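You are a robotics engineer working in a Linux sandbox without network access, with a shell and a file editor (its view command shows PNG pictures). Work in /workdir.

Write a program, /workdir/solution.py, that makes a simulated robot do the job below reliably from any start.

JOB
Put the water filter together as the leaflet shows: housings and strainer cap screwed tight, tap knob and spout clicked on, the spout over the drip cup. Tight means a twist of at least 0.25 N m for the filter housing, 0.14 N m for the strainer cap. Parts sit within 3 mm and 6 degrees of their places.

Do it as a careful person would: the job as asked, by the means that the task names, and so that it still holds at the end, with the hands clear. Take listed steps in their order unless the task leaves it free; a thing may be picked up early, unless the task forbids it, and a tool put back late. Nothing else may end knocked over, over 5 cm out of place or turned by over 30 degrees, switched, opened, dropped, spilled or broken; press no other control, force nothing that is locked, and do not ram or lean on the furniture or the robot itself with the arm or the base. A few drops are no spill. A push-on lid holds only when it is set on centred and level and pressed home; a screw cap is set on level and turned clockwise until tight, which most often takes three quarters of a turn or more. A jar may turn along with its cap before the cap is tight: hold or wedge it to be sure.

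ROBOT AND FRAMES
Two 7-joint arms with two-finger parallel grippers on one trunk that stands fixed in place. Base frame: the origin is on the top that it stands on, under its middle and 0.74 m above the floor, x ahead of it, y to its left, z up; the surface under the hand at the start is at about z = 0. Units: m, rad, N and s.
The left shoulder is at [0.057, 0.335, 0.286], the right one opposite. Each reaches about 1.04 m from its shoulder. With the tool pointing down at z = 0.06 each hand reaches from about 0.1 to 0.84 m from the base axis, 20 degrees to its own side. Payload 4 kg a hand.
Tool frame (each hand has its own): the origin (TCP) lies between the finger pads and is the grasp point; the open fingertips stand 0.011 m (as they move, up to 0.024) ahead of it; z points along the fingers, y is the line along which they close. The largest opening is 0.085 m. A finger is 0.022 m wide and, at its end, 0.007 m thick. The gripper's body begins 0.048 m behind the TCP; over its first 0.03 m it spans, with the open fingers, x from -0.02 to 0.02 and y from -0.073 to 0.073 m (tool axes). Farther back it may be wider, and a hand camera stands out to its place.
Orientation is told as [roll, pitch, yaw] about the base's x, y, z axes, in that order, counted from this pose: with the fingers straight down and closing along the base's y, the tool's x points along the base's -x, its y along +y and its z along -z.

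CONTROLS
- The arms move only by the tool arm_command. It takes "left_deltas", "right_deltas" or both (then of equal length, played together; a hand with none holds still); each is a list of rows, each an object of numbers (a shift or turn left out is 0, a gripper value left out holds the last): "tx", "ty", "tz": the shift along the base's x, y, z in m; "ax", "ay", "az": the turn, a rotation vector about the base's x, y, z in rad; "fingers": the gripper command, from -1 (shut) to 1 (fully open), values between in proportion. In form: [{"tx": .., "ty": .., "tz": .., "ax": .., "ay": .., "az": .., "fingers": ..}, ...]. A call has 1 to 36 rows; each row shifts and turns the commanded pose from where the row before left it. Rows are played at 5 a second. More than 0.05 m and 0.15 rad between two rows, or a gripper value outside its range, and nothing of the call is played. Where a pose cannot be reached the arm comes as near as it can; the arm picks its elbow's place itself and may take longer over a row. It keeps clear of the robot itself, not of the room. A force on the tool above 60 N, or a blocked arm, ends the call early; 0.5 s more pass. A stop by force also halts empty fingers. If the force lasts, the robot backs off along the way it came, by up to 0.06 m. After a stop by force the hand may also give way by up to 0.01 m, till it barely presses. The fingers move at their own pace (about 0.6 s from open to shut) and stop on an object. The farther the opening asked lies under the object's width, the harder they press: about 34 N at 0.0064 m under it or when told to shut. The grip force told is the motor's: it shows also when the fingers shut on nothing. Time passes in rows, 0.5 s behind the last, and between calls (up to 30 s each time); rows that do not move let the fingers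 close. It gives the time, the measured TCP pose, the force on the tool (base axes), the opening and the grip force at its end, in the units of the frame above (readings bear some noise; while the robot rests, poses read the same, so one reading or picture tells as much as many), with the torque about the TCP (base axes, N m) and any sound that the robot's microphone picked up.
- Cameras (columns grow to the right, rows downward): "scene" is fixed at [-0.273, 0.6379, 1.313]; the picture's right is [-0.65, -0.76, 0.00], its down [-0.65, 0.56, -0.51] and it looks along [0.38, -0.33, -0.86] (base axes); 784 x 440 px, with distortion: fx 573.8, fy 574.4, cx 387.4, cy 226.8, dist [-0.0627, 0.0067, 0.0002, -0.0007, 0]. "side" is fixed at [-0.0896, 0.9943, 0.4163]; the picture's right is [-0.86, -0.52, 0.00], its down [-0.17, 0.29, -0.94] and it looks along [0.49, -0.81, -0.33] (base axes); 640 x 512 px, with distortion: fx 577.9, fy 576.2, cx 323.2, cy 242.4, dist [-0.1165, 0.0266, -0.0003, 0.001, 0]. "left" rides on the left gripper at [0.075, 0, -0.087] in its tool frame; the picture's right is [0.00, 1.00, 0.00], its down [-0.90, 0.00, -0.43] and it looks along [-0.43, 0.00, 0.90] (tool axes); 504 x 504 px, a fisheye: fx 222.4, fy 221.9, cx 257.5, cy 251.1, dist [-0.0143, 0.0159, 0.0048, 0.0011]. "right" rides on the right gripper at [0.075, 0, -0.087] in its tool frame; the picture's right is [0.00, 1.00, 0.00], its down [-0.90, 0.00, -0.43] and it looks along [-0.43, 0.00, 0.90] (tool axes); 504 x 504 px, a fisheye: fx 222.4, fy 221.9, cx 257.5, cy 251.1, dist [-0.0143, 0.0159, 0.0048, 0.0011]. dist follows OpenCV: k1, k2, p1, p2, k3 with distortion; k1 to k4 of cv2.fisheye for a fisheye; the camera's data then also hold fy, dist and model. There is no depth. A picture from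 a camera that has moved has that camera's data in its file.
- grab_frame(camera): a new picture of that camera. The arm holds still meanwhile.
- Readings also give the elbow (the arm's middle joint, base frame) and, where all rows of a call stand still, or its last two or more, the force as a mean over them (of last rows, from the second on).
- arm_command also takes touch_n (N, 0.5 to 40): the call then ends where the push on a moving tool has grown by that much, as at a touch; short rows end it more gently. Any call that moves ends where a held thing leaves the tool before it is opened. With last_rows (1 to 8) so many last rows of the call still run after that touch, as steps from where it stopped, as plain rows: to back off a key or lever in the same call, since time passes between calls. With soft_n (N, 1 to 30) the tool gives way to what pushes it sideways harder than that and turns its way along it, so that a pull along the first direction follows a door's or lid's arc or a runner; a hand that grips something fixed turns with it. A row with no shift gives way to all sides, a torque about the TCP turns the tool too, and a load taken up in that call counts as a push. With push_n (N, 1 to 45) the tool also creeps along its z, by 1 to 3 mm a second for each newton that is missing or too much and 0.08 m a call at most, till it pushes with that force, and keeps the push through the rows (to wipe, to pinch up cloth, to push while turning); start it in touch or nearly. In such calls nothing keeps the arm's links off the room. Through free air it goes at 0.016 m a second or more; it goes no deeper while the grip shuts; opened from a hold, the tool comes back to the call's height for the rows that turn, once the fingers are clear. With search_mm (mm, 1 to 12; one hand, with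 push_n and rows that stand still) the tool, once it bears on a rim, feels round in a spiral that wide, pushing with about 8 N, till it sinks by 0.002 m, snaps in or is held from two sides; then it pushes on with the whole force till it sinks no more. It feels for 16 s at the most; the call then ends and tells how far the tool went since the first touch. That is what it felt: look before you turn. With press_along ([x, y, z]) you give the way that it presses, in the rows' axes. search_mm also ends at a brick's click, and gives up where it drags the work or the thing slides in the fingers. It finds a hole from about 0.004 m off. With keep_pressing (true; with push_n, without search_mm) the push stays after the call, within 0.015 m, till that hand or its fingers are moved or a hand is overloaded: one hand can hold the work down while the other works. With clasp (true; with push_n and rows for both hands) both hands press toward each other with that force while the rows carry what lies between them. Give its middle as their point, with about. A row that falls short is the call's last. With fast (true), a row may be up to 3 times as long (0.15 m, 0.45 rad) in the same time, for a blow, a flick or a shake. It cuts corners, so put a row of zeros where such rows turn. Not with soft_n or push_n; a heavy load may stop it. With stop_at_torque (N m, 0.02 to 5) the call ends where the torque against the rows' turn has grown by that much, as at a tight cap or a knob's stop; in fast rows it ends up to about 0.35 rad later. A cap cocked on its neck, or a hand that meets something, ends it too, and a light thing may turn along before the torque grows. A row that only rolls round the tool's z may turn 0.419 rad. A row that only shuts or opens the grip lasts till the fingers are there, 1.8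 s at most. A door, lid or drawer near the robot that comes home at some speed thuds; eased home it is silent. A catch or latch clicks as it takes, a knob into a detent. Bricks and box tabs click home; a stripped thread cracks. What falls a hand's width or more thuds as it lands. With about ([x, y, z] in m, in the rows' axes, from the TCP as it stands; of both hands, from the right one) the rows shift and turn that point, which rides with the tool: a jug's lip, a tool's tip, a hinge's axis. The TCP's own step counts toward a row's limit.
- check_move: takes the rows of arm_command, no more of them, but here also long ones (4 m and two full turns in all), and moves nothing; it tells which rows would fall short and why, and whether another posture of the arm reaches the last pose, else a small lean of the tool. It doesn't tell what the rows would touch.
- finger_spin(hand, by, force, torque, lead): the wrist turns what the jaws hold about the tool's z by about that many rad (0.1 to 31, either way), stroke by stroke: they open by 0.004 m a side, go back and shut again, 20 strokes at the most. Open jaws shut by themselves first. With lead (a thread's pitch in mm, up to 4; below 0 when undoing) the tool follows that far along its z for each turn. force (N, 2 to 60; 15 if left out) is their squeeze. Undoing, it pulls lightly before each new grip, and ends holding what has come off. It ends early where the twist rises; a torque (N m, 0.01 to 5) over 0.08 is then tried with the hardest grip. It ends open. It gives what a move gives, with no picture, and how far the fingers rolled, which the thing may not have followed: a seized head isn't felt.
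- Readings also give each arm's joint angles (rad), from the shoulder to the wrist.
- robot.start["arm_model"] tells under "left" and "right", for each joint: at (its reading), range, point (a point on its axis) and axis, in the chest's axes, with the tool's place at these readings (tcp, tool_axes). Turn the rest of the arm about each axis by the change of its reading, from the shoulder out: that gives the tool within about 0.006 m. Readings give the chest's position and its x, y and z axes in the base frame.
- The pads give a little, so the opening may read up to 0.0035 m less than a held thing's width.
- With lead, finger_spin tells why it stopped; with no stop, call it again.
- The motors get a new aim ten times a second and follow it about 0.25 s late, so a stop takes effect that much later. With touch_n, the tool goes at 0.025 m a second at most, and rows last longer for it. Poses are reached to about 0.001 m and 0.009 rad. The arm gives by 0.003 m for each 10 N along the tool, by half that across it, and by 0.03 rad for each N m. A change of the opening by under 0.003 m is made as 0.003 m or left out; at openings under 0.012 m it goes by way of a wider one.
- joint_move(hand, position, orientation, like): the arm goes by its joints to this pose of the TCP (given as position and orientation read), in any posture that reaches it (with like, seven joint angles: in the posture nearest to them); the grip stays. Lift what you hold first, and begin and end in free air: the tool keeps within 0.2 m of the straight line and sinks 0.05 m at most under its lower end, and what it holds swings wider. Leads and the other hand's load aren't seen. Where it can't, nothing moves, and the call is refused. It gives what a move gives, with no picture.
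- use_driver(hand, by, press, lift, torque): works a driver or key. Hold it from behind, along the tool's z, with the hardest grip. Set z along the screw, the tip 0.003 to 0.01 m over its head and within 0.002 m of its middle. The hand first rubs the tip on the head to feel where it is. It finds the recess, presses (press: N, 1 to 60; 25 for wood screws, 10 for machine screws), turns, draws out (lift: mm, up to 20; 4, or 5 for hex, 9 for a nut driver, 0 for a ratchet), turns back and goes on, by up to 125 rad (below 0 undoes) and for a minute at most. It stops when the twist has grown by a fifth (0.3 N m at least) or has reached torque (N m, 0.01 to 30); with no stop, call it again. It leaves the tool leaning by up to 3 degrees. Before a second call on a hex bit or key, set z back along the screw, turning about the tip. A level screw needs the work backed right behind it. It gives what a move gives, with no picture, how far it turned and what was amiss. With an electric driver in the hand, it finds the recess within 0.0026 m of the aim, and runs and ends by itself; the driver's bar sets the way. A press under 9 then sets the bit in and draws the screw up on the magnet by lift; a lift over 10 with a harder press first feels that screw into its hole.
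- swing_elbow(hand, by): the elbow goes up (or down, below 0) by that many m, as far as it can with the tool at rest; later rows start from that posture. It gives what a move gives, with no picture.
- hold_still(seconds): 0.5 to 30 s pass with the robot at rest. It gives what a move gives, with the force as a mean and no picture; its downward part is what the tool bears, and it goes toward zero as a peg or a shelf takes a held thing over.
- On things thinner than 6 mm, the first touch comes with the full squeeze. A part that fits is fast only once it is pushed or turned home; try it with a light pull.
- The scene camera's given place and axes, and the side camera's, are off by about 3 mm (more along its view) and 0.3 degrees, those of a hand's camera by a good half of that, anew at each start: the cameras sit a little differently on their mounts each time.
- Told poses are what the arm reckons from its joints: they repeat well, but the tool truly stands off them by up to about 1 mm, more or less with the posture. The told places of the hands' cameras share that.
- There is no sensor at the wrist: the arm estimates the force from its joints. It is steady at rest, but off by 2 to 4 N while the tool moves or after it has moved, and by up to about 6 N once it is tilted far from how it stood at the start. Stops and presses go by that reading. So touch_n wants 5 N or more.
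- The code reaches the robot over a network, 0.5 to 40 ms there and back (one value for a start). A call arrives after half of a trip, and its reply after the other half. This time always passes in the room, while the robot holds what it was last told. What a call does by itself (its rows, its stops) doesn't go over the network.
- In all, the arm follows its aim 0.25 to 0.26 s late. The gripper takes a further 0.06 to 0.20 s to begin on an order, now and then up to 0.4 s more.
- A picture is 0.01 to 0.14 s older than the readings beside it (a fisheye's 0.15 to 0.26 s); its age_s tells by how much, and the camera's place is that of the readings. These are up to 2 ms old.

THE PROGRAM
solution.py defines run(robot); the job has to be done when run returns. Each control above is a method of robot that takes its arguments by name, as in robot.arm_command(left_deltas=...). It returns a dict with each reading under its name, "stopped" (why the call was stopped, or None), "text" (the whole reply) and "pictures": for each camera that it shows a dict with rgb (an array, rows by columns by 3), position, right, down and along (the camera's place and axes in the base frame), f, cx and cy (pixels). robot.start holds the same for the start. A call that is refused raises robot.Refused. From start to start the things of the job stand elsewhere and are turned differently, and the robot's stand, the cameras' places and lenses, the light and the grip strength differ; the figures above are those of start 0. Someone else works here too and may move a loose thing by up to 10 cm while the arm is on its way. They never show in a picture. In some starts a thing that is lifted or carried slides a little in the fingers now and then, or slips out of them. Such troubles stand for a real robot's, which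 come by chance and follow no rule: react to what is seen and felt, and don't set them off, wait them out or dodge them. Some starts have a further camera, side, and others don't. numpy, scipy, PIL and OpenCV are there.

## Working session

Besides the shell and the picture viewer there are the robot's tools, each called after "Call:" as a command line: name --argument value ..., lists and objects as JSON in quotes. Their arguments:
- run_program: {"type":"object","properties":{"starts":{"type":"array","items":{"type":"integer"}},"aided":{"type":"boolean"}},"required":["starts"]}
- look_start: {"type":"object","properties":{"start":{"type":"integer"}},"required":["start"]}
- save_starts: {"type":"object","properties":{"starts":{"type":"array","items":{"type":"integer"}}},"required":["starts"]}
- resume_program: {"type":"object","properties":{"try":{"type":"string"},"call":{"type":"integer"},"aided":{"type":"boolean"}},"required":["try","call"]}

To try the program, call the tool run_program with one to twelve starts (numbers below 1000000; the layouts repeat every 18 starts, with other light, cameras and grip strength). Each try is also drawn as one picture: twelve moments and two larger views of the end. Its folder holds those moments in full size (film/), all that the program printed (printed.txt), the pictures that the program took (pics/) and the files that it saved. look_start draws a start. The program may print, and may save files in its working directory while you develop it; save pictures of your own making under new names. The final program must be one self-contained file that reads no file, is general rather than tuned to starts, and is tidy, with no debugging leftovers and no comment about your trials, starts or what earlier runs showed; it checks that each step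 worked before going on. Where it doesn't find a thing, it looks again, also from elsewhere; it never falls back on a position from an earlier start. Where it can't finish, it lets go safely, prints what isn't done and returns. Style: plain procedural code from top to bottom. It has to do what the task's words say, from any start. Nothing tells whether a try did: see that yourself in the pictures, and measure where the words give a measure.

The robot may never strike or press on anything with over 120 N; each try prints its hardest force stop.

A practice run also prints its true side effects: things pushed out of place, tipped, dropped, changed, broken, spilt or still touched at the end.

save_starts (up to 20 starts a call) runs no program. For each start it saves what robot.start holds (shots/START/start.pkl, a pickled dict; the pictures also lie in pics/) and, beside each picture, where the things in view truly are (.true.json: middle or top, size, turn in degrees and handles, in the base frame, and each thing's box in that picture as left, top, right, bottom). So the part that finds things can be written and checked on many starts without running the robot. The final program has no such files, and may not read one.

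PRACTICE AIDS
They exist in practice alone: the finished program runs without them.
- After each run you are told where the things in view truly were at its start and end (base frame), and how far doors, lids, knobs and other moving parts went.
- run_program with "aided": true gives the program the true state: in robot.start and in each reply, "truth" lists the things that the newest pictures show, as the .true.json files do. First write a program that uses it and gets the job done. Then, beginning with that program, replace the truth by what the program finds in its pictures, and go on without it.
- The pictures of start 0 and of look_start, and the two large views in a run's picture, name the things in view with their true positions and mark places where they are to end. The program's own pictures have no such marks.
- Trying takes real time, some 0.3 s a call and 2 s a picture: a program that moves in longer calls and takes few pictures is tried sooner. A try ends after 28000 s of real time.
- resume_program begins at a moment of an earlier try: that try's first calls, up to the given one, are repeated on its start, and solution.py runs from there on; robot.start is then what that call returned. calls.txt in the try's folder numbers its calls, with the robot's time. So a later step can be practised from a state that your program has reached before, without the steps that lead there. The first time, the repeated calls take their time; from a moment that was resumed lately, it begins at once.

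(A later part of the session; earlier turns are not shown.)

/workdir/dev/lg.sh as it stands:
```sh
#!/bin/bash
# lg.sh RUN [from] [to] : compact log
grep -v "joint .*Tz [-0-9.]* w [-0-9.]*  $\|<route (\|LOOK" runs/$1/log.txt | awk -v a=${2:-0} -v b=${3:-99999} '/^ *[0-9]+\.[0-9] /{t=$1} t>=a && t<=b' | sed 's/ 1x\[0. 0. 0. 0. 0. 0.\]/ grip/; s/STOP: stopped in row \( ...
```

View /workdir/dev/a.png

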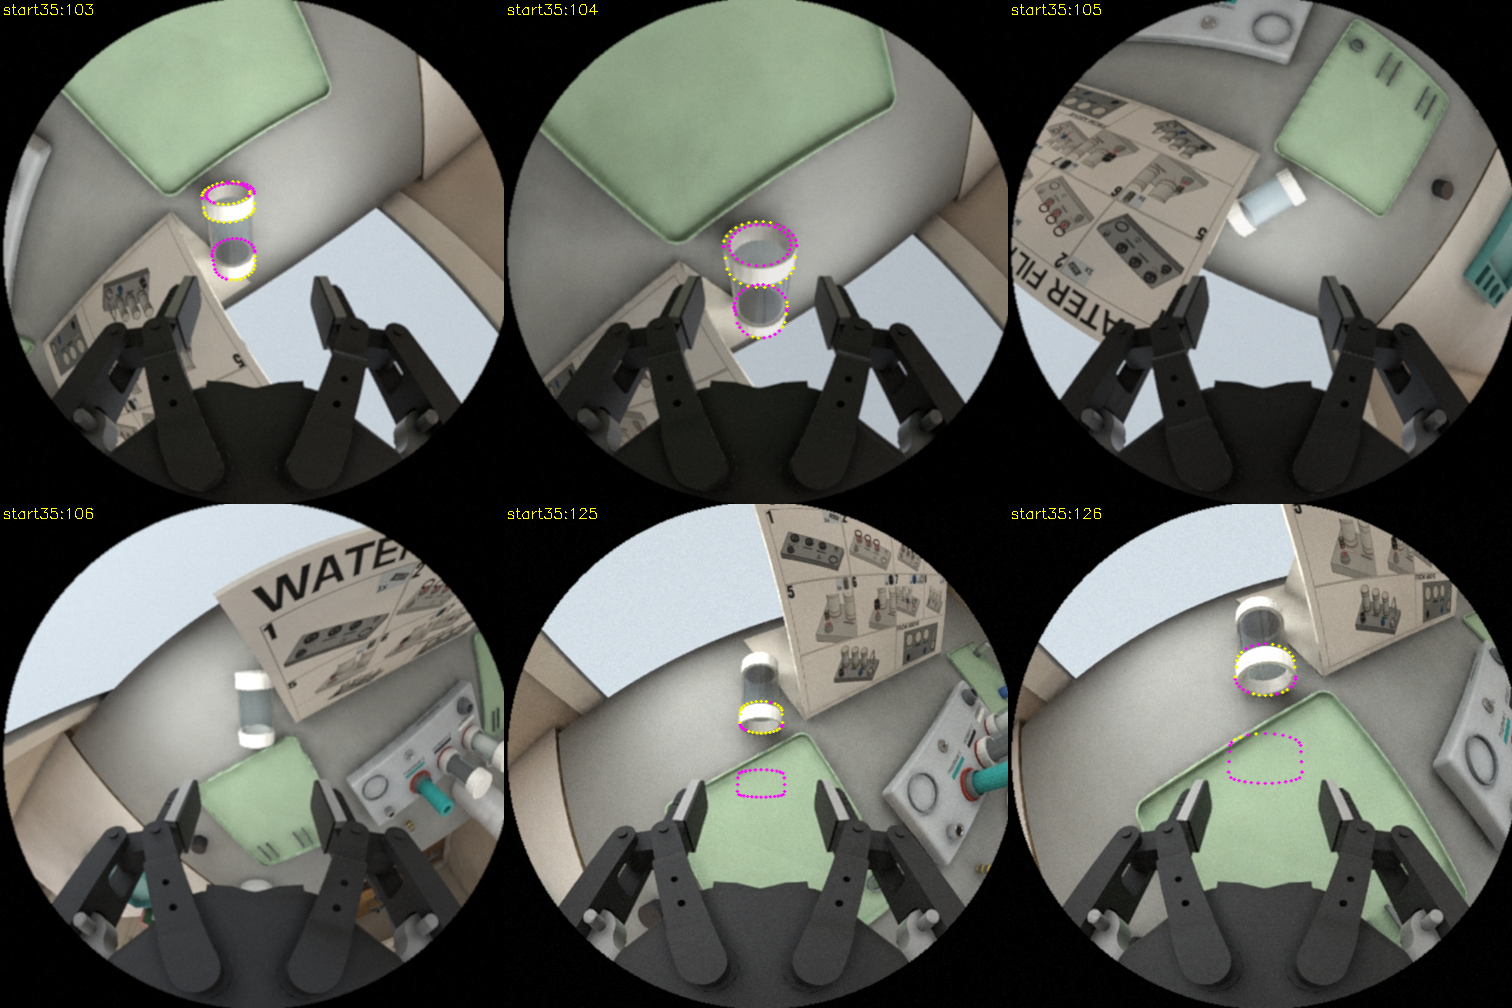

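```bash
cd /workdir; for k in 18 20 21 24 25 26 28 29 31 32 34 35; do f=runs/023_start$k/log.txt; echo $k aside $(grep -c '>put_aside' $f) pickF $(grep -c '<pick False' $f) again $(grep -c '>find_again' $f) surv $(grep -c '>survey' $f) nudge $(grep -c '>nudge' $f) refused $(grep -c REFUSED $f) picks $(grep -c '<pick True' $f) baseagain $(grep -c '>find_base_again' $f) setF $(grep -c '<set_down False' $f) screwF $(grep -c '<screw False' $f) left $(grep -c 'left the' $f); done; cat runs/023_start*/log.txt | grep "<follow_parts" | awk '{k=$4; sub(/@.*/,"",k); for(i=1;i<=NF;i++) if($i ~ /^m[0-9]/) print k, substr($i,2), $3}' | sort -k1,1 -k2,2n | awk '{n[$1]++; if(n[$1]<=8) s[$1]=s[$1]" "$2($3=="None"?"":"*"); v[$1,n[$1]]=$2} END{for(k in s) print k,n[k],s[k],"med",v[k,int(n[k]/2)]}'
```

```text
18 aside 0 pickF 2 again 1 surv 1 nudge 0 refused 0 picks 16 baseagain 0 setF 0 screwF 0 left 0
20 aside 0 pickF 0 again 0 surv 1 nudge 0 refused 0 picks 15 baseagain 0 setF 0 screwF 0 left 0
21 aside 1 pickF 0 again 1 surv 1 nudge 0 refused 0 picks 17 baseagain 0 setF 2 screwF 0 left 1
24 aside 0 pickF 0 again 1 surv 1 nudge 0 refused 0 picks 16 baseagain 1 setF 0 screwF 0 left 2
25 aside 0 pickF 1 again 1 surv 1 nudge 0 refused 0 picks 15 baseagain 0 setF 0 screwF 0 left 0
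26 aside 0 pickF 0 again 5 surv 1 nudge 5 refused 0 picks 15 baseagain 0 setF 0 screwF 0 left 0
28 aside 1 pickF 2 again 1 surv 1 nudge 0 refused 4 picks 15 baseagain 0 setF 0 screwF 0 left 0
29 aside 0 pickF 0 again 0 surv 1 nudge 0 refused 1 picks 15 baseagain 0 setF 0 screwF 0 left 0
31 aside 0 pickF 3 again 2 surv 5 nudge 3 refused 1 picks 10 baseagain 0 setF 0 screwF 0 left 0
32 aside 1 pickF 2 again 2 surv 2 nudge 2 refused 0 picks 12 baseagain 0 setF 0 screwF 19 left 1
34 aside 0 pickF 2 again 1 surv 1 nudge 0 refused 0 picks 16 baseagain 0 setF 0 screwF 0 left 0
35 aside 2 pickF 6 again 4 surv 8 nudge 0 refused 0 picks 11 baseagain 0 setF 0 screwF 0 left 2
stra 23  0.42 0.43 0.43 0.43* 0.46 0.46 0.46 0.48 med 0.49
cap 22  0.61 0.68 0.68 0.69 0.69 0.69 0.70 0.70 med 0.72
hous 119  0.27 0.31 0.31* 0.32 0.32 0.32* 0.33 0.33* med 0.64
carb 13  0.76 0.79 0.80 0.80 0.82 0.84 0.85 0.85 med 0.84
ring 83  0.75 0.78 0.78 0.78 0.78 0.78 0.78 0.78 med 0.84
mine 13  0.66 0.68 0.71 0.71 0.71 0.72 0.72 0.73 med 0.72
knob 18  0.64 0.73 0.73 0.75 0.75 0.75 0.76 0.76 med 0.76
cup 18  0.80 0.81 0.82 0.84 0.84 0.85 0.87 0.87 med 0.87
spou 9  0.42 0.42 0.43 0.47 0.47 0.48 0.49 0.50 med 0.47
sedi 13  0.65 0.66* 0.68 0.72 0.77 0.80 0.80 0.80 med 0.80
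```

```bash
cd /workdir; cat > dev/ev.sh <<'E'
#!/bin/bash
# ev.sh RUN : notable events
grep -v "advance\|calibrate_hand\|<route (\|LOOK" runs/$1/log.txt | grep "left the\|<pick False\|>put_aside\|>find_again\|>find_base_again\|<plan_nudge\|REFUSED\|<set_down False\|<screw False\|>survey\|<follow_parts [a-z]\|<put False\|<route None\|<find_parts (.*@\|<press_ring False\|<click_home False\|sits False\|follow_base False\|FORCED\|Traceback" | awk '$1>100' | sed 's/  */ /g; s/arm_c //; s/joint_move REFUSED/REFUSED/' | cut -c1-${W:-150}
E
chmod +x dev/ev.sh; for k in 18 21 24 26 28 32 34; do echo == $k; dev/ev.sh 023_start$k | head -24; done; echo == 35;  dev/ev.sh 023_start35 | head -14; echo == 31;  dev/ev.sh 023_start31 | head -8
```

```text
== 18
1107.4 <pick False 
1112.8 <follow_parts stra stra@[392. 526. 16.] err [-67.9 -27.4 -0. ] tilt 0.0/0 m0.43 
1113.6 >find_again stra
1135.6 <find_parts (stra) stra@[461. 554. 16.] err [1.5 1.1 0. ] tilt 0.0/0 m0.60 [cpu 4.2]
1135.6 <pick False [cpu 4.5]
== 21
 196.5 #91 r 1x[-0.1 2.9 24.3 -0.2 -0.1 -0.1] -> [372.2 -28.9 74.2] F [ 1.1 -1.6 3.8] Tz 0.03 w 49.6 STOP: stopped in row 1 (right hand): the held thi
 198.0 <press_ring False 
 199.0 <sits False ring@[368. -25. 39.] err [-10.6 -10.5 -12. ] tilt 0.1/27 m0.05 
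 199.0 >find_again ring
 220.7 <find_parts (ring) ring@[379. -14. 51.] err [ 0.2 0.5 -0.3] tilt 27.1/27 m0.85 
 520.0 <set_down False 
 778.2 <put False 
 778.2 >put_aside hous right
 778.2 <put False 
 778.2 <put False 
 778.2 <put False 
1525.0 <set_down False 
== 24
 203.8 <press_ring False 
 218.0 #104 l 1x[-0.8 0.6 18.5 -0.2 -0.3 -0.1] -> [ 413.4 -200.7 91.8] F [-0.9 -1.5 -0.7] Tz 0.04 w 48.5 STOP: stopped in row 1 (left hand): the held 
 225.6 <press_ring False 
 239.9 #119 l 1x[-0.7 0.3 18.6 -0.1 0.3 0.1] -> [ 413.1 -200.6 91.7] F [-0.9 -0.7 -1.2] Tz 0.07 w 48.5 STOP: stopped in row 1 (left hand): the held th
 247.3 <press_ring False 
 248.3 <sits False ring@[ 413. -202. 39.] err [ -2.5 -0.6 -11. ] tilt 0.2/25 m0.31 
 248.3 >find_again ring
 277.2 <find_parts (ring) ring@[ 414. -201. 50.] err [-2.2 -0.2 -0.5] tilt 25.7/25 m0.83 
1206.4 <follow_base False base@[ 294. -164. 30.] err [0.4 0.3 0.8] tilt 0.2/0 yaw 177.9/178.0 m0.41 
1207.6 >find_base_again left
== 26
 777.5 <plan_nudge (right,<[ 407.7 -386.6 87.9] 17deg>,[-0. 0. -0.],True) [cpu 1.4]
 802.4 >find_again hous
 823.4 <find_parts (hous) hous@[ 408. -393. 32.] err [-0.9 0.5 0.5] tilt 89.8/90 m0.60 [cpu 1.4]
 823.4 <plan_nudge (right,<[ 408.1 -386.4 88.1] 17deg>,[-0. 0. -0.],True) [cpu 1.9]
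 853.9 >find_again hous
 873.5 <find_parts (hous) hous@[ 408. -393. 31.] err [-2. 0.6 0.5] tilt 90.0/90 m0.61 [cpu 1.4]
 873.5 <plan_nudge (right,<[ 408. -386.3 88.1] 17deg>,[-0. 0. -0.],True) [cpu 1.9]
 904.4 >find_again hous
 924.0 <find_parts (hous) hous@[ 408. -394. 31.] err [-2.1 0.4 0.4] tilt 89.9/90 m0.59 [cpu 1.5]
 924.0 <plan_nudge (right,<[ 407.9 -386.5 88. ] 17deg>,[-0. 0. -0.],True) [cpu 2.0]
 953.6 >find_again hous
 974.6 <find_parts (hous) hous@[ 408. -394. 31.] err [-1.9 0.4 0.3] tilt 90.0/90 m0.60 [cpu 1.4]
 974.6 <plan_nudge (right,<[ 408.1 -386.5 87.9] 17deg>,[-0. 0. -0.],True) [cpu 1.5]
1003.1 >find_again hous
1024.1 <find_parts (hous) hous@[ 407. -375. 32.] err [-1.5 -0. 0.7] tilt 90.0/90 m0.59 [cpu 1.6]
== 28
 516.4 #285 REFUSED it found no way there; nothing moved
 528.5 #288 REFUSED it found no way there; nothing moved
 529.7 #290 REFUSED it found no way there; nothing moved
 529.7 #291 REFUSED it found no way there; nothing moved
 529.7 <put False 
 529.7 >put_aside hous left
 860.1 <route None 
 860.1 <pick False 
 872.2 <follow_parts hous hous@[452. 157. 32.] err [52.5 4.4 0.7] tilt 89.7/90 m0.60 
 873.0 >find_again hous
 892.2 <find_parts (hous) hous@[400. 154. 31.] err [0.3 0.6 0.5] tilt 89.9/90 m0.53 [cpu 1.4]
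 892.2 <pick False [cpu 1.6]
== 32
 343.3 #163 r 5x[-0.1 -0.4 24.7 0.3 0.4 0.1] {'touch_n': 12} -> [222.2 206.9 53. ] F [-1.2 1.4 -1.9] Tz -0.07 w 0.0 STOP: stopped in row 4 (right hand
 346.0 <put False 
 346.0 >put_aside ring right
 367.9 >survey (view,view,view)
 439.2 <find_parts (ring) ring@[182. 216. 14.] err [ 0. -0.3 0.8] tilt 13.4/14 m0.86 [cpu 1.1]
 471.6 <pick False 
 483.2 <pick False 
 979.3 <plan_nudge (right,<[ 385.8 -553.3 88.6] 17deg>,[-0. -0. 0.],True) [cpu 1.3]
1006.4 >find_again hous
1029.5 <find_parts (hous) hous@[ 363. -563. 31.] err [ 0.4 -1.4 0.2] tilt 90.0/90 m0.64 [cpu 1.3]
1029.5 <plan_nudge (right,<[ 344.9 -567.3 85.2] 0deg>,[ 0.1 0. -0. ],True) [cpu 2.6]
1057.4 >find_again hous
1078.8 <find_parts (hous) hous@[ 403. -555. 32.] err [ 0.5 -1.5 0.8] tilt 89.8/90 m0.62 [cpu 1.4]
1314.3 <screw False turns None 
1315.4 <screw False turns None 
1316.6 <screw False turns None 
1317.7 <screw False turns None 
1318.9 <screw False turns None 
1320.0 <screw False turns None 
1321.2 <screw False turns None 
1322.4 <screw False turns None 
1323.5 <screw False turns None 
1324.7 <screw False turns None 
1325.8 <screw False turns None 
== 34
 654.4 <pick False 
1120.6 <follow_parts cap cap@[555. 185. 15.] err [83.1 17.6 -0.1] tilt 0.0/0 m0.79 
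1122.0 >find_again cap
1145.4 <find_parts (cap) cap@[473. 167. 15.] err [ 0.9 0.4 -0. ] tilt 0.0/0 m0.82 
1145.4 <pick False [cpu 1.1]
== 35
 335.2 <pick False 
 472.0 #244 r 5x[-0.1 0. 24.9 0. 0. 0.3] {'touch_n': 12} -> [ 48.8 -609.6 123.9] F [0.7 0.5 0. ] Tz -0.11 w 24.1 STOP: stopped in row 5 (right hand): 
 473.9 <put False 
 473.9 >put_aside carb right
 498.1 >survey (view,view,view)
 571.0 <find_parts (carb) carb@[ 45. -606. 47.] err [-1.2 0.4 -0.6] tilt 0.0/0 m0.90 [cpu 1.5]
 635.8 #333 r 7x[ -0.1 0.4 125.3 -0.1 -0. 0. ] -> [ 67.9 54.1 123.8] F [-1.1 -0.1 -0.8] Tz -0.05 w 23.4 STOP: stopped in row 1 (right hand): the held 
 635.8 <put False 
 635.8 >put_aside mine right
 659.6 >survey (view,view,view)
 724.7 <find_parts (mine) mine@[63. 50. 47.] err [-0.2 0.1 -0.6] tilt 0.0/0 m0.78 [cpu 1.5]
 945.7 <follow_parts hous hous@[489. 160. 27.] err [-15.8 99.9 0.4] tilt 89.6/90 m0.45 
 947.1 >find_again hous
 966.4 <find_parts (hous) hous@[505. 59. 28.] err [-0.4 -1.2 1.1] tilt 90.0/90 m0.50 [cpu 1.5]
== 31
 435.1 <pick False 
 602.3 <follow_parts hous hous@[ 388. -686. 26.] err [ 5.5 59.6 -0.8] tilt 89.6/90 m0.62 
 603.7 >find_again hous
 623.7 <find_parts (hous) hous@[ 382. -745. 26.] err [ 0.5 0.8 -0.7] tilt 89.5/90 m0.74 [cpu 1.6]
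 623.7 <pick False [cpu 2.0]
 863.7 #463 REFUSED it found no way there; nothing moved
 905.0 <follow_parts hous hous@[620. 105. 53.] err [ 2. -17. 0.] tilt 0.0/0 m0.71 
 905.8 >find_again hous
```

```bash
cd /workdir; W=180 dev/lg.sh 023_start21 172 200 | grep -v "calibrate_hand"; echo; W=180 dev/lg.sh 023_start24 176 250 | grep -v "calibrate_hand"
```

```text
 172.3 #73 r 9x[ 0.4 -0.3 -17.4 0.2 0.3 -0.1] {'touch_n': 6} -> [381.6 -48.8 78. ] F [-0.1 -0.6 0.7] Tz 0.10 w 7.2 STOP9 touch
 172.3 <set_down True 
 173.2 #74 r grip -> [381.6 -48.9 77.9] F [ 0.1 -0.2 -0.2] Tz 0.10 w 15.7 
 174.5 #75 r 4x[ 0.7 -1.3 19.9 0. 0. 0. ] {'touch_n': 12} -> [383.1 -50. 98. ] F [ 0. -0.3 -1.2] Tz -0.02 w 15.7 
 175.2 #76 r 1x[ 0.2 -2.3 29.8 -0. 0.1 0. ] -> [382.4 -52.7 128.1] F [ 0.1 -2.5 0.9] Tz -0.09 w 15.7 
 176.1 #77 r 2x[ 0.9 0.4 45.8 -0.1 0.2 -0. ] -> [383.3 -52.4 173.9] F [-0.6 0. -0.8] Tz -0.09 w 15.7 
 176.1 <put True 
 176.1 <advance True [cpu 4.6]
 176.1 >advance 0
 176.1 >finish ring 0
 176.1 >press_ring ring
 180.7 #79 r grip -> [372.2 -26.1 173.8] F [ 1. -2. 0.1] Tz 0.04 w 49.6 
 181.7 <follow_base True base@[ 343. -148. 30.] err [0.4 0.3 0.8] tilt 0.2/0 yaw -87.3/-87.0 m0.89 
 182.5 #82 r 1x[-0.5 -0. 0.2 -0.1 -0.2 -0.1] -> [371.1 -25.6 173.8] F [ 1.2 -3.4 1.7] Tz 0.06 w 49.6 
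 183.6 #83 r 3x[ 0.6 -0.6 -81.5 0. 0.3 -0.1] -> [371.8 -26.6 92.2] F [-0.4 -1.8 2.1] Tz 0.22 w 49.6 
 186.2 #84 r 10x[ -0.1 0.4 -29.9 0.1 0. 0.3] {'touch_n': 10} -> [369.6 -26.8 72.2] F [-1.9 -2.7 1.7] Tz 0.07 w 49.6 STOP10 touch
 186.9 #85 r 4x[ 2.1 0.6 -9.9 0.1 -0.4 -0.3] {'touch_n': 10} -> [370.6 -26.4 73.1] F [ 0.7 -1.9 0.5] Tz 0.05 w 51.3 STOP1 touch
 187.7 #86 r 1x[ 1.1 0.2 19.2 0.2 -0.4 -0.2] -> [372.7 -26.4 92.6] F [-0.2 -2.3 0.3] Tz 0.03 w 47.6 
 190.6 #87 r 12x[ -1. 0.2 -0.3 -0.1 0.5 -89.8] -> [372. -26.4 92.2] F [ 1. -0.7 0.1] Tz 0.07 w 47.6 
 193.1 #88 r 10x[ -0.3 0.2 -29.9 0. -0.1 0.2] {'touch_n': 10} -> [371.8 -28.8 69.5] F [ 1.4 -4.6 0.2] Tz 0.02 w 48.4 STOP10 touch
 194.4 #89 r 3x[-0.1 2.6 -7.2 0.4 -0.3 0.2] {'touch_n': 10} -> [371.8 -28.9 68.2] F [ 1.5 -6.4 0.6] Tz -0.03 w 48.4 STOP3 touch
 195.7 #90 r 3x[-0.1 2.7 -5.9 0.4 -0.3 0. ] {'touch_n': 10} -> [371.8 -29.1 68. ] F [ 0.6 -8.5 1.6] Tz 0.10 w 46.7 STOP3 touch
 196.5 #91 r 1x[-0.1 2.9 24.3 -0.2 -0.1 -0.1] -> [372.2 -28.9 74.2] F [ 1.1 -1.6 3.8] Tz 0.03 w 49.6 STOP1 the held thing left the tool; the commanded pose is now the measured one 
 198.0 #92 r 4x[ 0. 0. 99.8 0. 0. 0. ] -> [370.9 -28.7 171.8] F [ 1.1 -1.7 0.5] Tz 0.13 w 48.7 
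 198.0 <press_ring False 
 199.0 <follow_base True base@[ 342. -146. 30.] err [-0.3 0.6 0.8] tilt 0.1/0 yaw -86.6/-86.0 m0.87 
 199.0 <sits False ring@[368. -25. 39.] err [-10.6 -10.5 -12. ] tilt 0.1/27 m0.05 
 199.0 >find_again ring

 176.2 #74 l 1x[ 1.2 -0.3 0.7 -0. 0.1 -0.1] -> [ 434. -179.1 111.7] F [-0.7 -1. -0.1] Tz 0.15 w 8.1 
 176.2 >set_down left <[ 434. -179.7 83.3] 14deg> 0.012 0.003 False
 177.9 #75 l 6x[ -0. -0.6 -22.4 -0. 0.1 -0.1] {'touch_n': 7} -> [ 433.3 -180.4 88.5] F [-1.4 -1.3 -0.5] Tz 0.00 w 8.1 
 180.4 #76 l 9x[ 0.7 0.7 -17.2 -0. 0.1 -0.1] {'touch_n': 6} -> [ 434.7 -179.6 76.1] F [-1.9 -1.8 0.4] Tz 0.06 w 8.1 STOP9 touch
 180.4 <set_down True 
 181.3 #77 l grip -> [ 434.7 -179.6 76. ] F [-1.8 -2. -0.1] Tz 0.07 w 14.4 
 182.7 #78 l 4x[ 3.4 3.8 19.3 0. 0. 0. ] {'touch_n': 12} -> [ 437.8 -175.5 95.4] F [-1.2 -1.3 0. ] Tz 0.00 w 14.4 
 183.4 #79 l 1x[ 5.3 5.4 29. 0. 0. 0. ] -> [ 442.4 -169.9 124.6] F [-0.4 -2.5 -1.2] Tz -0.03 w 14.4 
 184.3 #80 l 2x[ 0.7 -0.2 48.6 -0.2 0.2 -0.1] -> [ 443. -170.1 172.5] F [ 0.3 -1.7 -0.6] Tz 0.03 w 14.4 
 184.3 <put True 
 184.3 <advance True [cpu 4.5]
 184.3 >advance 0
 184.3 >finish ring 0
 184.3 >press_ring ring
 188.3 #82 l grip -> [ 413.9 -202.2 173.7] F [ 0.1 -1. -0.4] Tz 0.13 w 48.5 
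 189.4 <follow_base True base@[ 295. -163. 30.] err [ 1.1 -0.3 0.9] tilt 0.3/0 yaw 178.0/178.0 m0.85 
 190.1 #85 l 1x[ 0.1 0.8 0.3 -0. -0.1 -0.2] -> [ 414.5 -200.6 174. ] F [-0.3 -2.1 -0.2] Tz 0.07 w 48.5 
 191.2 #86 l 3x[ -0.6 -0.8 -81.4 -0. -0.1 0.3] -> [ 413.2 -201. 92.5] F [-1.6 -2. -0.7] Tz 0.11 w 48.5 
 193.9 #87 l 10x[ 0.7 -0.4 -29.9 -0.2 0.4 -0.2] {'touch_n': 10} -> [ 414.5 -202.2 73.4] F [-1.4 -0.3 0.9] Tz 0.20 w 49.6 STOP10 touch
 195.3 #88 l 4x[ -0.6 0.8 -10.8 -0. -0.1 -0.2] {'touch_n': 10} -> [ 414. -203. 72.5] F [-0.7 -3.7 -0.4] Tz 0.08 w 49.6 STOP4 touch
 196.2 #89 l 1x[-0.1 1.6 20.1 0. -0. 0.3] -> [ 414.8 -199.4 92.6] F [-0.3 -1.3 -1. ] Tz 0.01 w 48.5 
 199.1 #90 l 12x[ -0.9 -2. 0. 0.1 -0.2 -90.1] -> [ 413.1 -202.1 92.7] F [-1.5 -1.2 -0.7] Tz 0.12 w 48.5 
 201.8 #91 l 11x[ 0.8 0.7 -30.1 0.1 0.2 0.2] {'touch_n': 10} -> [ 412.8 -201.3 63.2] F [-5. -0.6 3.4] Tz 0.11 w 49.2 
 202.7 #92 l 1x[ 1.1 -0.1 29.4 -0.3 -0.3 0.1] -> [ 415.9 -201.5 92. ] F [-1. -1. -0.8] Tz 0.07 w 48.5 
 203.8 #93 l 3x[ 0. 0. 82. 0. 0. 0.] -> [ 415.8 -201.2 174.5] F [-1.1 -0.2 0.2] Tz -0.03 w 48.5 
 203.8 <press_ring False 
 204.8 <follow_base True base@[ 295. -164. 30.] err [ 0.7 -0.5 1. ] tilt 0.2/0 yaw 177.9/178.0 m0.87 
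 204.8 <sits True ring@[ 413. -202. 39.] err [-0.6 0.1 -8.9] tilt 0.2/22 m0.57 
 204.8 <finish None 
 204.8 <advance True 
 204.8 >advance 0
 204.8 >finish ring 0
 204.8 >press_ring ring
 210.4 #97 l grip -> [ 413.6 -202. 174. ] F [-1.2 -0.5 -0.6] Tz 0.14 w 48.5 
 211.4 <follow_base True base@[ 295. -163. 30.] err [ 1.1 -0.4 0.9] tilt 0.3/0 yaw 178.1/178.0 m0.85 
 212.2 #100 l 1x[ 0.5 0.6 -0. 0.1 -0.1 -0.1] -> [ 414.8 -200.8 173.7] F [-1.9 -1. -0.3] Tz 0.07 w 48.5 
 213.4 #101 l 3x[ -0.9 -0.6 -81. 0.1 -0.1 -0.1] -> [ 412.8 -201.8 92.5] F [ 0.1 -0.3 -1. ] Tz 0.19 w 48.5 
 215.9 #102 l 10x[ 1.1 0.4 -29.8 -0.2 0.2 0.1] {'touch_n': 10} -> [ 414.3 -201.7 74.5] F [-1.8 -1. 1.7] Tz 0.04 w 50.0 STOP10 touch
 217.2 #103 l 4x[ -0.4 0.3 -11.8 -0.3 0.3 -0.1] {'touch_n': 10} -> [ 414.7 -202. 74.2] F [-1.7 -0.4 2.8] Tz 0.00 w 50.3 STOP4 touch
 218.0 #104 l 1x[-0.8 0.6 18.5 -0.2 -0.3 -0.1] -> [ 413.4 -200.7 91.8] F [-0.9 -1.5 -0.7] Tz 0.04 w 48.5 STOP1 the held thing left the tool; the commanded pose is now the measured 
 220.9 #105 l 12x[ 0.5 -0.7 0.9 -0. -0.4 -90.1] -> [ 413.3 -201.4 92.8] F [-1.2 -0.6 -0.1] Tz 0.07 w 48.5 
 223.6 #106 l 11x[ 0.6 -0. -30.1 -0. 0. -0.2] {'touch_n': 10} -> [ 413.1 -202.7 64.2] F [-4.1 -0.7 1.2] Tz 0.22 w 49.2 
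 224.5 #107 l 1x[ 0.8 1.3 28.5 -0. -0.1 -0. ] -> [ 415.9 -200.4 91.7] F [-2. -1.2 -0.9] Tz 0.11 w 48.5 
 225.6 #108 l 3x[ 0. 0. 82.3 0. 0. 0. ] -> [ 414.7 -201. 174.4] F [ 0.1 0.4 -1.8] Tz 0.05 w 48.5 
 225.6 <press_ring False 
 226.6 <follow_base True base@[ 295. -163. 30.] err [ 1. -0.2 1.1] tilt 0.2/0 yaw 178.0/178.0 m0.85 
 226.6 <sits True ring@[ 414. -201. 39.] err [-0.3 0.5 -9.9] tilt 0.2/24 m0.49 
 226.6 <finish None 
 226.6 <advance True 
 226.6 >advance 0
 226.6 >finish ring 0
 226.6 >press_ring ring
 232.2 #112 l grip -> [ 414.3 -202.1 174.1] F [-1.1 -0.6 0.2] Tz 0.09 w 48.5 
 233.2 <follow_base True base@[ 295. -163. 30.] err [ 1.1 -0.1 1. ] tilt 0.3/0 yaw 178.0/178.0 m0.84 
 234.0 #115 l 1x[-0.1 0.9 -0.2 -0.1 -0.1 0.1] -> [ 413.8 -199.9 174. ] F [-1.2 -0.2 0.3] Tz -0.06 w 48.5 
 235.1 #116 l 3x[ 0.2 -1.3 -81.3 0.3 -0. -0.3] -> [ 414.3 -202. 92.6] F [-1.6 0. 0.6] Tz 0.07 w 48.5 
 237.7 #117 l 10x[ -0.3 0.8 -29.9 0. 0.1 0.2] {'touch_n': 10} -> [ 414.6 -201.6 74.2] F [-0.5 -0.2 1.3] Tz 0.12 w 50.3 STOP10 touch
 239.2 #118 l 4x[ -0.6 0.4 -11.5 -0.1 -0. 0.2] {'touch_n': 10} -> [ 414.7 -201.5 74.1] F [-1. -0.5 0.9] Tz 0.03 w 50.3 STOP4 touch
 239.9 #119 l 1x[-0.7 0.3 18.6 -0.1 0.3 0.1] -> [ 413.1 -200.6 91.7] F [-0.9 -0.7 -1.2] Tz 0.07 w 48.5 STOP1 the held thing left the tool; the commanded pose is now the measured on
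 242.8 #120 l 12x[ 0.9 -0.6 1. 0.1 0.2 -90.4] -> [ 414.4 -200.9 92.2] F [-0.9 -1.1 1.6] Tz 0.08 w 48.5 
 245.3 #121 l 10x[ -0.4 -0.3 -29.5 0.2 -0. 0.1] {'touch_n': 10} -> [ 412.5 -200.8 64.5] F [-3.8 0. 0.5] Tz 0.12 w 49.2 
 246.2 #122 l 1x[ 1.5 -0.4 28.2 0.2 -0.2 0. ] -> [ 415.8 -201.5 92.5] F [-1.5 0.8 0.8] Tz -0.01 w 48.5 
 247.3 #123 l 3x[ 0. 0. 81.5 0. 0. 0. ] -> [ 415.4 -201.2 174.5] F [-1.8 -0.5 -0.4] Tz 0.04 w 48.5 
 247.3 <press_ring False 
 248.3 <follow_base True base@[ 295. -163. 30.] err [-0.3 -0.4 1. ] tilt 0.2/0 yaw 178.0/178.0 m0.87 
 248.3 <sits False ring@[ 413. -202. 39.] err [ -2.5 -0.6 -11. ] tilt 0.2/25 m0.31 
 248.3 >find_again ring
```

```bash
cd /workdir; W=165 dev/lg.sh 023_start21 505 535 | grep -v "calibrate_hand\|advance"; echo; W=165 dev/lg.sh 023_start21 748 830 | grep -v "calibrate_hand\|advance" | grep -v "^ *[0-9.]* #" ; echo;  W=165 dev/lg.sh 023_start21 1505 1550 | grep -v "calibrate_hand\|advance"
```

```text
 518.8 #289 l 6x[0. 0. 0. 0. 0. 0.] {'push_n': 9, 'press_along': [0, 0, -1], 'search_mm': 5} -> [ 369.7 -106. 154.9] F [ 6.8 -0.2 6.7] Tz -0.05 w 32.8 
 520.0 #290 l 12x[ 0. 0. -23.8 0. 0. 0. ] {'touch_n': 6} -> [ 369.8 -106.9 154.9] F [-0.6 -0.6 1.1] Tz -0.06 w 32.8 STOP3 touch
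 520.0 <set_down False 
 521.7 #291 l 6x[ 0. 0. 30. 0. 0. 0.] {'touch_n': 15} -> [ 369.8 -106.7 185.1] F [-0.5 -1. -0.2] Tz 0.01 w 32.8 
 522.8 #292 l 3x[ 1.4 4.9 63.9 0. 1.3 -0.4] -> [ 371.6 -101.7 248.2] F [ 1.1 1.3 -2.6] Tz 0.05 w 32.8 
 523.8 <follow_load None carb@[ 372. -101. 199.] err [ 0.7 -2. 3.9] tilt 5.7/5 m0.38 
 523.8 <follow_base True base@[ 342. -148. 29.] err [ 0.8 -0.6 0.1] tilt 0.1/0 yaw -86.3/-86.0 m0.85 
 524.8 #295 l 1x[-0.9 -0.2 -1.9 -5. -2.7 0. ] -> [ 370.6 -102.2 246.8] F [ 0.9 0.5 -0.4] Tz -0.02 w 32.8 
 528.9 #296 l 18x[ 0.2 0.2 -85.9 -0. -0.2 0. ] {'touch_n': 7} -> [ 370.4 -102.5 160.1] F [1.1 0.2 0.5] Tz 0.11 w 32.8 
 529.9 <follow_base True base@[ 341. -147. 29.] err [ 0.1 -0.4 0.3] tilt 0.0/0 yaw -86.3/-86.0 m0.86 
 530.7 #299 l 1x[-0.2 0.8 1.1 -0.1 0.2 0. ] -> [ 370.5 -101.2 161.1] F [-0.5 0.6 -1.7] Tz 0.09 w 32.8 
 530.7 >set_down left <[ 370.2 -101.7 133.2] 4deg> 0.004 0.008 True
 532.4 #300 l 6x[ -0.3 -0.5 -21.9 0.2 -0.3 0.1] {'touch_n': 7} -> [ 369.7 -102.2 138.9] F [ 0.5 -0.7 1.3] Tz 0.11 w 32.8 
 534.0 #301 l 5x[ 0.5 0.5 -9.7 -0.3 0.3 0.1] {'touch_n': 6} -> [ 371. -102.6 137.2] F [ 0.9 -0.5 0.9] Tz 0.08 w 32.8 STOP5 touch

 752.9 <follow_parts None hous@[ 311. -664. 27.] err [1. 1.1 0.2] tilt 89.8/90 m0.64 
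 761.4 <pick True 
 761.4 >put hous right <[ 372.1 -104.3 102.7] 0deg> <[-40. 34. 103.] 0deg>
 771.3 <follow_load None hous@[ 372. -103. 203.] err [ 2.3 -11.9 1.2] tilt 2.2/2 m0.24 
 771.3 <follow_base True base@[ 341. -147. 29.] err [0.1 0.3 0. ] tilt 0.0/0 yaw -86.4/-86.0 m0.78 
 776.8 <follow_load None hous@[ 372. -104. 128.] err [ 0.5 -2.8 -0.4] tilt 8.5/11 m0.36 
 776.8 <follow_base True base@[ 341. -146. 29.] err [0.2 0.6 0.1] tilt 0.1/0 yaw -86.3/-86.0 m0.74 
 778.2 <put False 
 778.2 >put_aside hous right
 778.2 >put hous right <[160. -65. 53.] 0deg>
 778.2 <put False 
 778.2 >put hous right <[120. 55. 53.] 0deg>
 778.2 <put False 
 778.2 >put hous right <[ 180. -165. 53.] 0deg>
 778.2 <put False 
 778.2 >put hous right <[160. -65. 27.] 90deg>
 791.3 <follow_load None hous@[162. -65. 174.] err [0.3 0.3 0.8] tilt 89.3/92 m0.20 
 799.6 >set_down right <[205.6 -63.7 49.4] 29deg> 0.004 0.01 False
 803.7 <set_down True 
 808.2 <put True 
 808.2 <put_aside None 
 808.2 <plan_move (2.018,left,<[432. 373.1 38.4] 40deg>,0.054,None) 
 808.2 <plan_move (2.891,left,<[205.3 -66.3 34.4] 36deg>,0.054,None) 
 808.2 >pick hous left <[432. 373.1 38.4] 40deg> 0.054
 830.0 <follow_parts None hous@[383. 370. 27.] err [-0.7 -0.4 0.3] tilt 89.9/90 m0.78 

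1506.0 #828 r 6x[ 0.2 0. -21.5 0. 0.1 0.1] {'touch_n': 7} -> [ 387.5 -274.3 174.7] F [ 0.8 -1. 1.7] Tz -0.01 w 9.9 STOP3 touch
1507.0 #829 r 5x[ 0.2 0.2 -19.8 0.1 -0.1 0.1] {'touch_n': 7} -> [ 387.8 -274.3 174.6] F [ 0.7 -1.4 1.3] Tz 0.01 w 9.9 STOP3 touch
1523.9 #830 r 6x[0. 0. 0. 0. 0. 0.] {'push_n': 9, 'press_along': [0, 0, -1], 'search_mm': 5} -> [ 382.7 -273.7 172.3] F [ 1.8 -3.3 7. ] Tz -0.20 w 9.9 
1525.0 #831 r 14x[ 0. 0. -27.4 0. 0. 0. ] {'touch_n': 6} -> [ 382.6 -273. 172.1] F [ 0.1 -2.7 2. ] Tz -0.24 w 9.9 STOP3 touch
1525.0 <set_down False 
1526.7 #832 r 6x[ 0. 0. 30. 0. 0. 0.] {'touch_n': 15} -> [ 381.1 -272.3 202.7] F [ 1.2 -0.1 0.6] Tz -0.18 w 9.9 
1527.6 #833 r 2x[ 6.6 -1.8 58.6 0. 0.3 0.3] -> [ 388.3 -273.8 260.7] F [ 1.5 0.6 -0.3] Tz -0.05 w 9.9 
1528.6 <follow_load None spou@[ 356. -276. 216.] err [6.6 0.5 7.9] tilt 1.6/4 m0.49 
1528.6 <follow_base True base@[ 342. -146. 29.] err [ 1.4 1.1 -0. ] tilt 0.0/0 yaw -86.6/-86.0 m0.70 
1529.4 #836 r 1x[ 0.8 -0.2 1.1 0.1 1.6 -0.6] -> [ 389.7 -274.1 261.5] F [0.9 1.5 0.1] Tz -0.15 w 9.9 
1533.3 #837 r 17x[ -0.6 0.2 -84.5 -0.3 0.2 -0.1] {'touch_n': 7} -> [ 389.2 -274.2 176.6] F [ 2.6 -2.4 -0.5] Tz -0.15 w 9.9 
1534.3 <follow_base True base@[ 341. -147. 29.] err [ 0.3 -0.2 0.2] tilt 0.0/0 yaw -85.8/-86.0 m0.51 
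1535.0 #840 r 1x[ 0.8 -0.3 0.6 0.3 -0. 0.6] -> [ 390.3 -274.3 177.7] F [ 1.3 0.3 -0.2] Tz -0.26 w 9.9 
1535.0 >set_down right <[ 389.7 -274.6 149.1] 2deg> 0.004 0.008 True
1536.8 #841 r 6x[ -0.6 -0.3 -22.6 0.3 -0. 0.1] {'touch_n': 7} -> [ 389.4 -274.8 155.3] F [ 2.2 -1.3 2.5] Tz -0.01 w 9.9 
1537.9 #842 r 6x[ 0.3 0.2 -10.2 0.3 -0. 0.2] {'touch_n': 6} -> [ 389.4 -275.9 155.4] F [-0.1 -0.5 3.4] Tz 0.08 w 9.9 STOP3 touch
1537.9 <set_down True 
1537.9 >click_home right
1539.6 #843 r 6x[0. 0. 0. 0. 0. 0.] {'push_n': 24, 'press_along': [0, 0, -1]} -> [ 394.8 -274.4 153.5] F [ 4.5 0.4 23. ] Tz -0.05 w 9.9 HEARD snap
1539.6 <click_home True 
1541.6 #844 r grip -> [ 395.1 -274.3 153.5] F [0.2 0.1 2.3] Tz -0.01 w 33.9 
1543.1 #845 r 5x[ 0.6 0. 20. 0. 0. 0. ] {'touch_n': 12} -> [ 389.5 -275.1 163.2] F [ 1.4 -0.3 0. ] Tz -0.18 w 33.9 
1544.0 #846 r 2x[ 7. 0.9 40.3 -0.2 -0.4 -0.1] -> [ 396.9 -274.4 204.4] F [ 1.1 -2. 0.4] Tz -0.20 w 33.9 
1544.7 #847 r 1x[-0.4 0.2 -0.9 0.3 -0.3 -0. ] -> [ 396.2 -274.5 202.4] F [ 0.4 -1.2 -0.8] Tz -0.11 w 33.9 
1544.7 <put True 
1544.7 >finish spou 13
1545.7 <follow_base True base@[ 342. -147. 29.] err [0.8 0.4 0.2] tilt 0.0/0 yaw -86.2/-86.0 m0.59 
1545.7 <finish None 
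```

```bash
cd /workdir; grep -v "calibrate_hand\|LOOK" runs/023_start28/log.txt | awk '$1>=500 && $1<=545' | sed 's/  */ /g' | cut -c1-175; echo; grep -v "calibrate_hand\|LOOK" runs/023_start28/log.txt | awk '$1>=855 && $1<=864' | sed 's/  */ /g' | cut -c1-175 | tail -12; echo; W=175 dev/lg.sh 023_start26 777 803 | grep -v "calibrate_hand\|advance"
```

```text
 500.0 #272 joint l -> [ 385.8 -390.7 169.3] F [ 1.6 0.6 -0.5] Tz -0.09 w 45.6 
 500.9 #273 arm_c l 1x[0. 0. 0. 0. 0. 0.] -> [ 385.8 -390.6 169.9] F [ 1.9 0.1 -0.2] Tz -0.28 w 65.5 
 501.9 <follow_parts None hous@[ 407. -465. 32.] err [0.8 0.3 0.7] tilt 89.7/90 m0.67 
 506.2 #276 arm_c l 18x[ -0.4 0.5 -85. -0.3 -0.2 0.1] {'touch_n': 7} -> [ 385.6 -390.9 84.8] F [ 2. 0.6 -0.1] Tz -0.18 w 65.5 
 507.2 <follow_parts None hous@[ 407. -464. 31.] err [0.7 0.7 0.5] tilt 89.7/90 m0.68 
 508.1 #279 arm_c l 1x[-0.3 1. -0.8 -0.1 0.1 0.1] -> [ 385.3 -390. 84.6] F [ 2.2 0.2 -0.1] Tz -0.26 w 65.5 
 510.6 #280 arm_c l 10x[ 7.9 -27.5 -40.9 0.3 -0.2 -0.4] {'touch_n': 7} -> [ 393.5 -416.6 42.8] F [ 1.9 1.5 -0.2] Tz -0.11 w 65.5 
 511.5 #281 arm_c l 1x[0. 0. 0. 0. 0. 0.] -> [ 393.3 -416.5 43.1] F [ 2.1 1.5 -0.1] Tz -0.14 w 54.0 
 513.0 #282 arm_c l 5x[ 0.2 -0.1 24.7 0. 0. 0. ] {'touch_n': 12} -> [ 393.9 -417. 68.1] F [ 1.4 0.2 -1.8] Tz -0.35 w 54.0 
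 515.0 #283 arm_c l 7x[ -0.4 0.4 120.5 0. 0. 0. ] -> [ 392.4 -416. 187.9] F [ 2.1 0.2 -1.3] Tz -0.40 w 54.0 
 515.0 <pick True 
 515.0 >put hous left <[ 406.3 -218.5 103.4] 0deg> <[-120. 34. 103.] 0deg>
 515.0 <route ([ 1.1 0.9 -0. 0.8 -0.1 0.9 0.3],[ 0.6 0.8 -0. 1. -1. 1.5 -1.2],[ 0.6 0.9 -0. 1.1 -1. 1.4 -1.2]) 
 516.4 #284 joint l -> [ 391.9 -415.4 256.7] F [ 3.2 -0.9 -2.1] Tz -0.35 w 54.0 
 516.4 #285 joint_move REFUSED it found no way there; nothing moved
 516.4 <route ([ 1.2 0.3 -0. 1.6 1. 0.6 -2.2],[ 1.2 0.5 -0. 1.9 -1.4 -0.5 -2.2]) 
 524.3 #286 joint l -> [ 397.1 -211.9 412.6] F [ 2.9 0.1 -2.5] Tz -0.40 w 54.0 
 528.5 #287 joint l -> [ 272.7 -308.7 326.1] F [ 0.9 -0.3 -1.4] Tz -0.15 w 54.0 
 528.5 #288 joint_move REFUSED it found no way there; nothing moved
 529.7 #289 arm_c l 3x[60. 0. 40. 0. 0. 0.] -> [ 333. -308.9 366.4] F [ 2.4 -0.6 -2.8] Tz -0.40 w 54.0 
 529.7 <route ([ 1.2 0.5 -0. 1.9 -1.4 -0.5 -2.2]) 
 529.7 #290 joint_move REFUSED it found no way there; nothing moved
 529.7 <route ([ 0.8 0.5 -0. 1.9 1.3 -0.5 2.2]) 
 529.7 #291 joint_move REFUSED it found no way there; nothing moved
 529.7 <put False 
 529.7 >put_aside hous left
 529.7 >put hous left <[220. -5. 53.] 0deg>
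 529.7 <route ([ 1. 0.2 0. 1.5 0. 1.4 -0.7],[ 1.7 0.7 -0. 1.6 0.6 1.7 0.6]) 
 535.2 #292 joint l -> [274.5 -1.6 347.8] F [ 1.7 -1.3 -2.1] Tz 0.00 w 54.0 
 540.4 #293 joint l -> [211.6 -12.4 252.4] F [ 0.3 0. -3.3] Tz 0.12 w 54.0 
 541.4 <follow_load None hous@[220. -5. 202.] err [-0.7 -0.8 0.2] tilt 1.3/1 m0.17 
 542.4 #296 arm_c l 1x[-1.2 -0.9 0.5 0.8 -1.1 0.1] -> [210.1 -13.3 253. ] F [ 1.5 -0.8 -3. ] Tz 0.36 w 54.0 

 856.6 #446 joint l -> [216.2 -4. 258.1] F [ 0.5 -1.6 -2.3] Tz 0.14 w 65.3 
 860.1 #447 joint l -> [315.2 328.9 650.3] F [ 2.5 -1. -1. ] Tz -0.04 w 65.3 
 860.1 <route None 
 860.1 <pick False 
 860.1 <advance True 
 860.1 >advance 8
 860.1 <plan_move (2.223,left,<[454.4 107.1 38.9] 37deg>,0.054,None) 
 860.1 >pick hous left <[454.4 107.1 38.9] 37deg> 0.054
 860.1 <route ([ 0.4 0.2 0. 1.8 0. 1.1 -1.4],[ 0.9 0.8 -0. 1.4 0.5 1.5 -2.7]) 

 777.5 <follow_base True base@[352. -13. 29.] err [ 0.6 -0.7 0.5] tilt 0.1/0 yaw -90.5/-91.0 m0.73 
 777.5 <finish None 
 777.5 <plan_move None 
 777.5 >nudge hous
 777.5 <plan_nudge (right,<[ 407.7 -386.6 87.9] 17deg>,[-0. 0. -0.],True) [cpu 1.4]
 787.0 #418 r grip -> [ 407.5 -371.5 173.1] F [3.2 0.1 2.1] Tz -0.23 w 0.0 
 788.0 <follow_parts None hous@[ 409. -393. 32.] err [-0.2 1.1 0.8] tilt 89.2/90 m0.62 
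 790.2 #421 r 8x[ 0.1 0.5 -37. 0.1 -0.6 0.9] -> [ 408.1 -371.1 136.1] F [ 1.7 -0.5 1.7] Tz -0.15 w 0.0 
 792.8 #422 r 10x[ 0. -14.7 -47.7 0.1 -0.1 -0. ] {'touch_n': 7} -> [ 407.6 -385.7 88. ] F [1.7 0.3 3.6] Tz -0.16 w 0.0 
 794.7 #423 r 6x[ 0. 0. -12. 0. 0. 0.] {'touch_n': 6} -> [ 408.1 -385.3 79.3] F [0.7 0.6 3.6] Tz -0.09 w 0.0 STOP6 touch
 797.9 #424 r 13x[-1.1 37.8 0. 0. 0. 0. ] {'push_n': 5, 'press_along': [0, 0, -1]} -> [ 406.3 -347.7 71.2] F [ 1.7 -0.1 1.9] Tz -0.29 w 0.0 
 799.4 #425 r 5x[ 0. 0. 20. 0. 0. 0.] {'touch_n': 12} -> [ 406.6 -348.5 91.4] F [ 1.5 -0.3 0.8] Tz -0.16 w 0.0 
 800.7 #426 r 4x[-0.3 5.9 19.1 0. 0. 0. ] {'touch_n': 12} -> [ 405.8 -342.4 111. ] F [ 1.6 -0.3 -0.8] Tz -0.36 w 0.0 
 801.4 #427 r 1x[ 0.1 8.6 28.2 0. 0. 0. ] -> [ 406.7 -332.9 139.1] F [0.7 0.1 1. ] Tz -0.19 w 0.0 
 802.4 #428 r 2x[-0.8 -0.9 33.8 -0. 0.3 -0.1] -> [ 405.4 -334.2 173.5] F [2.3 1.3 1.1] Tz -0.28 w 0.0 
 802.4 >find_again hous
```

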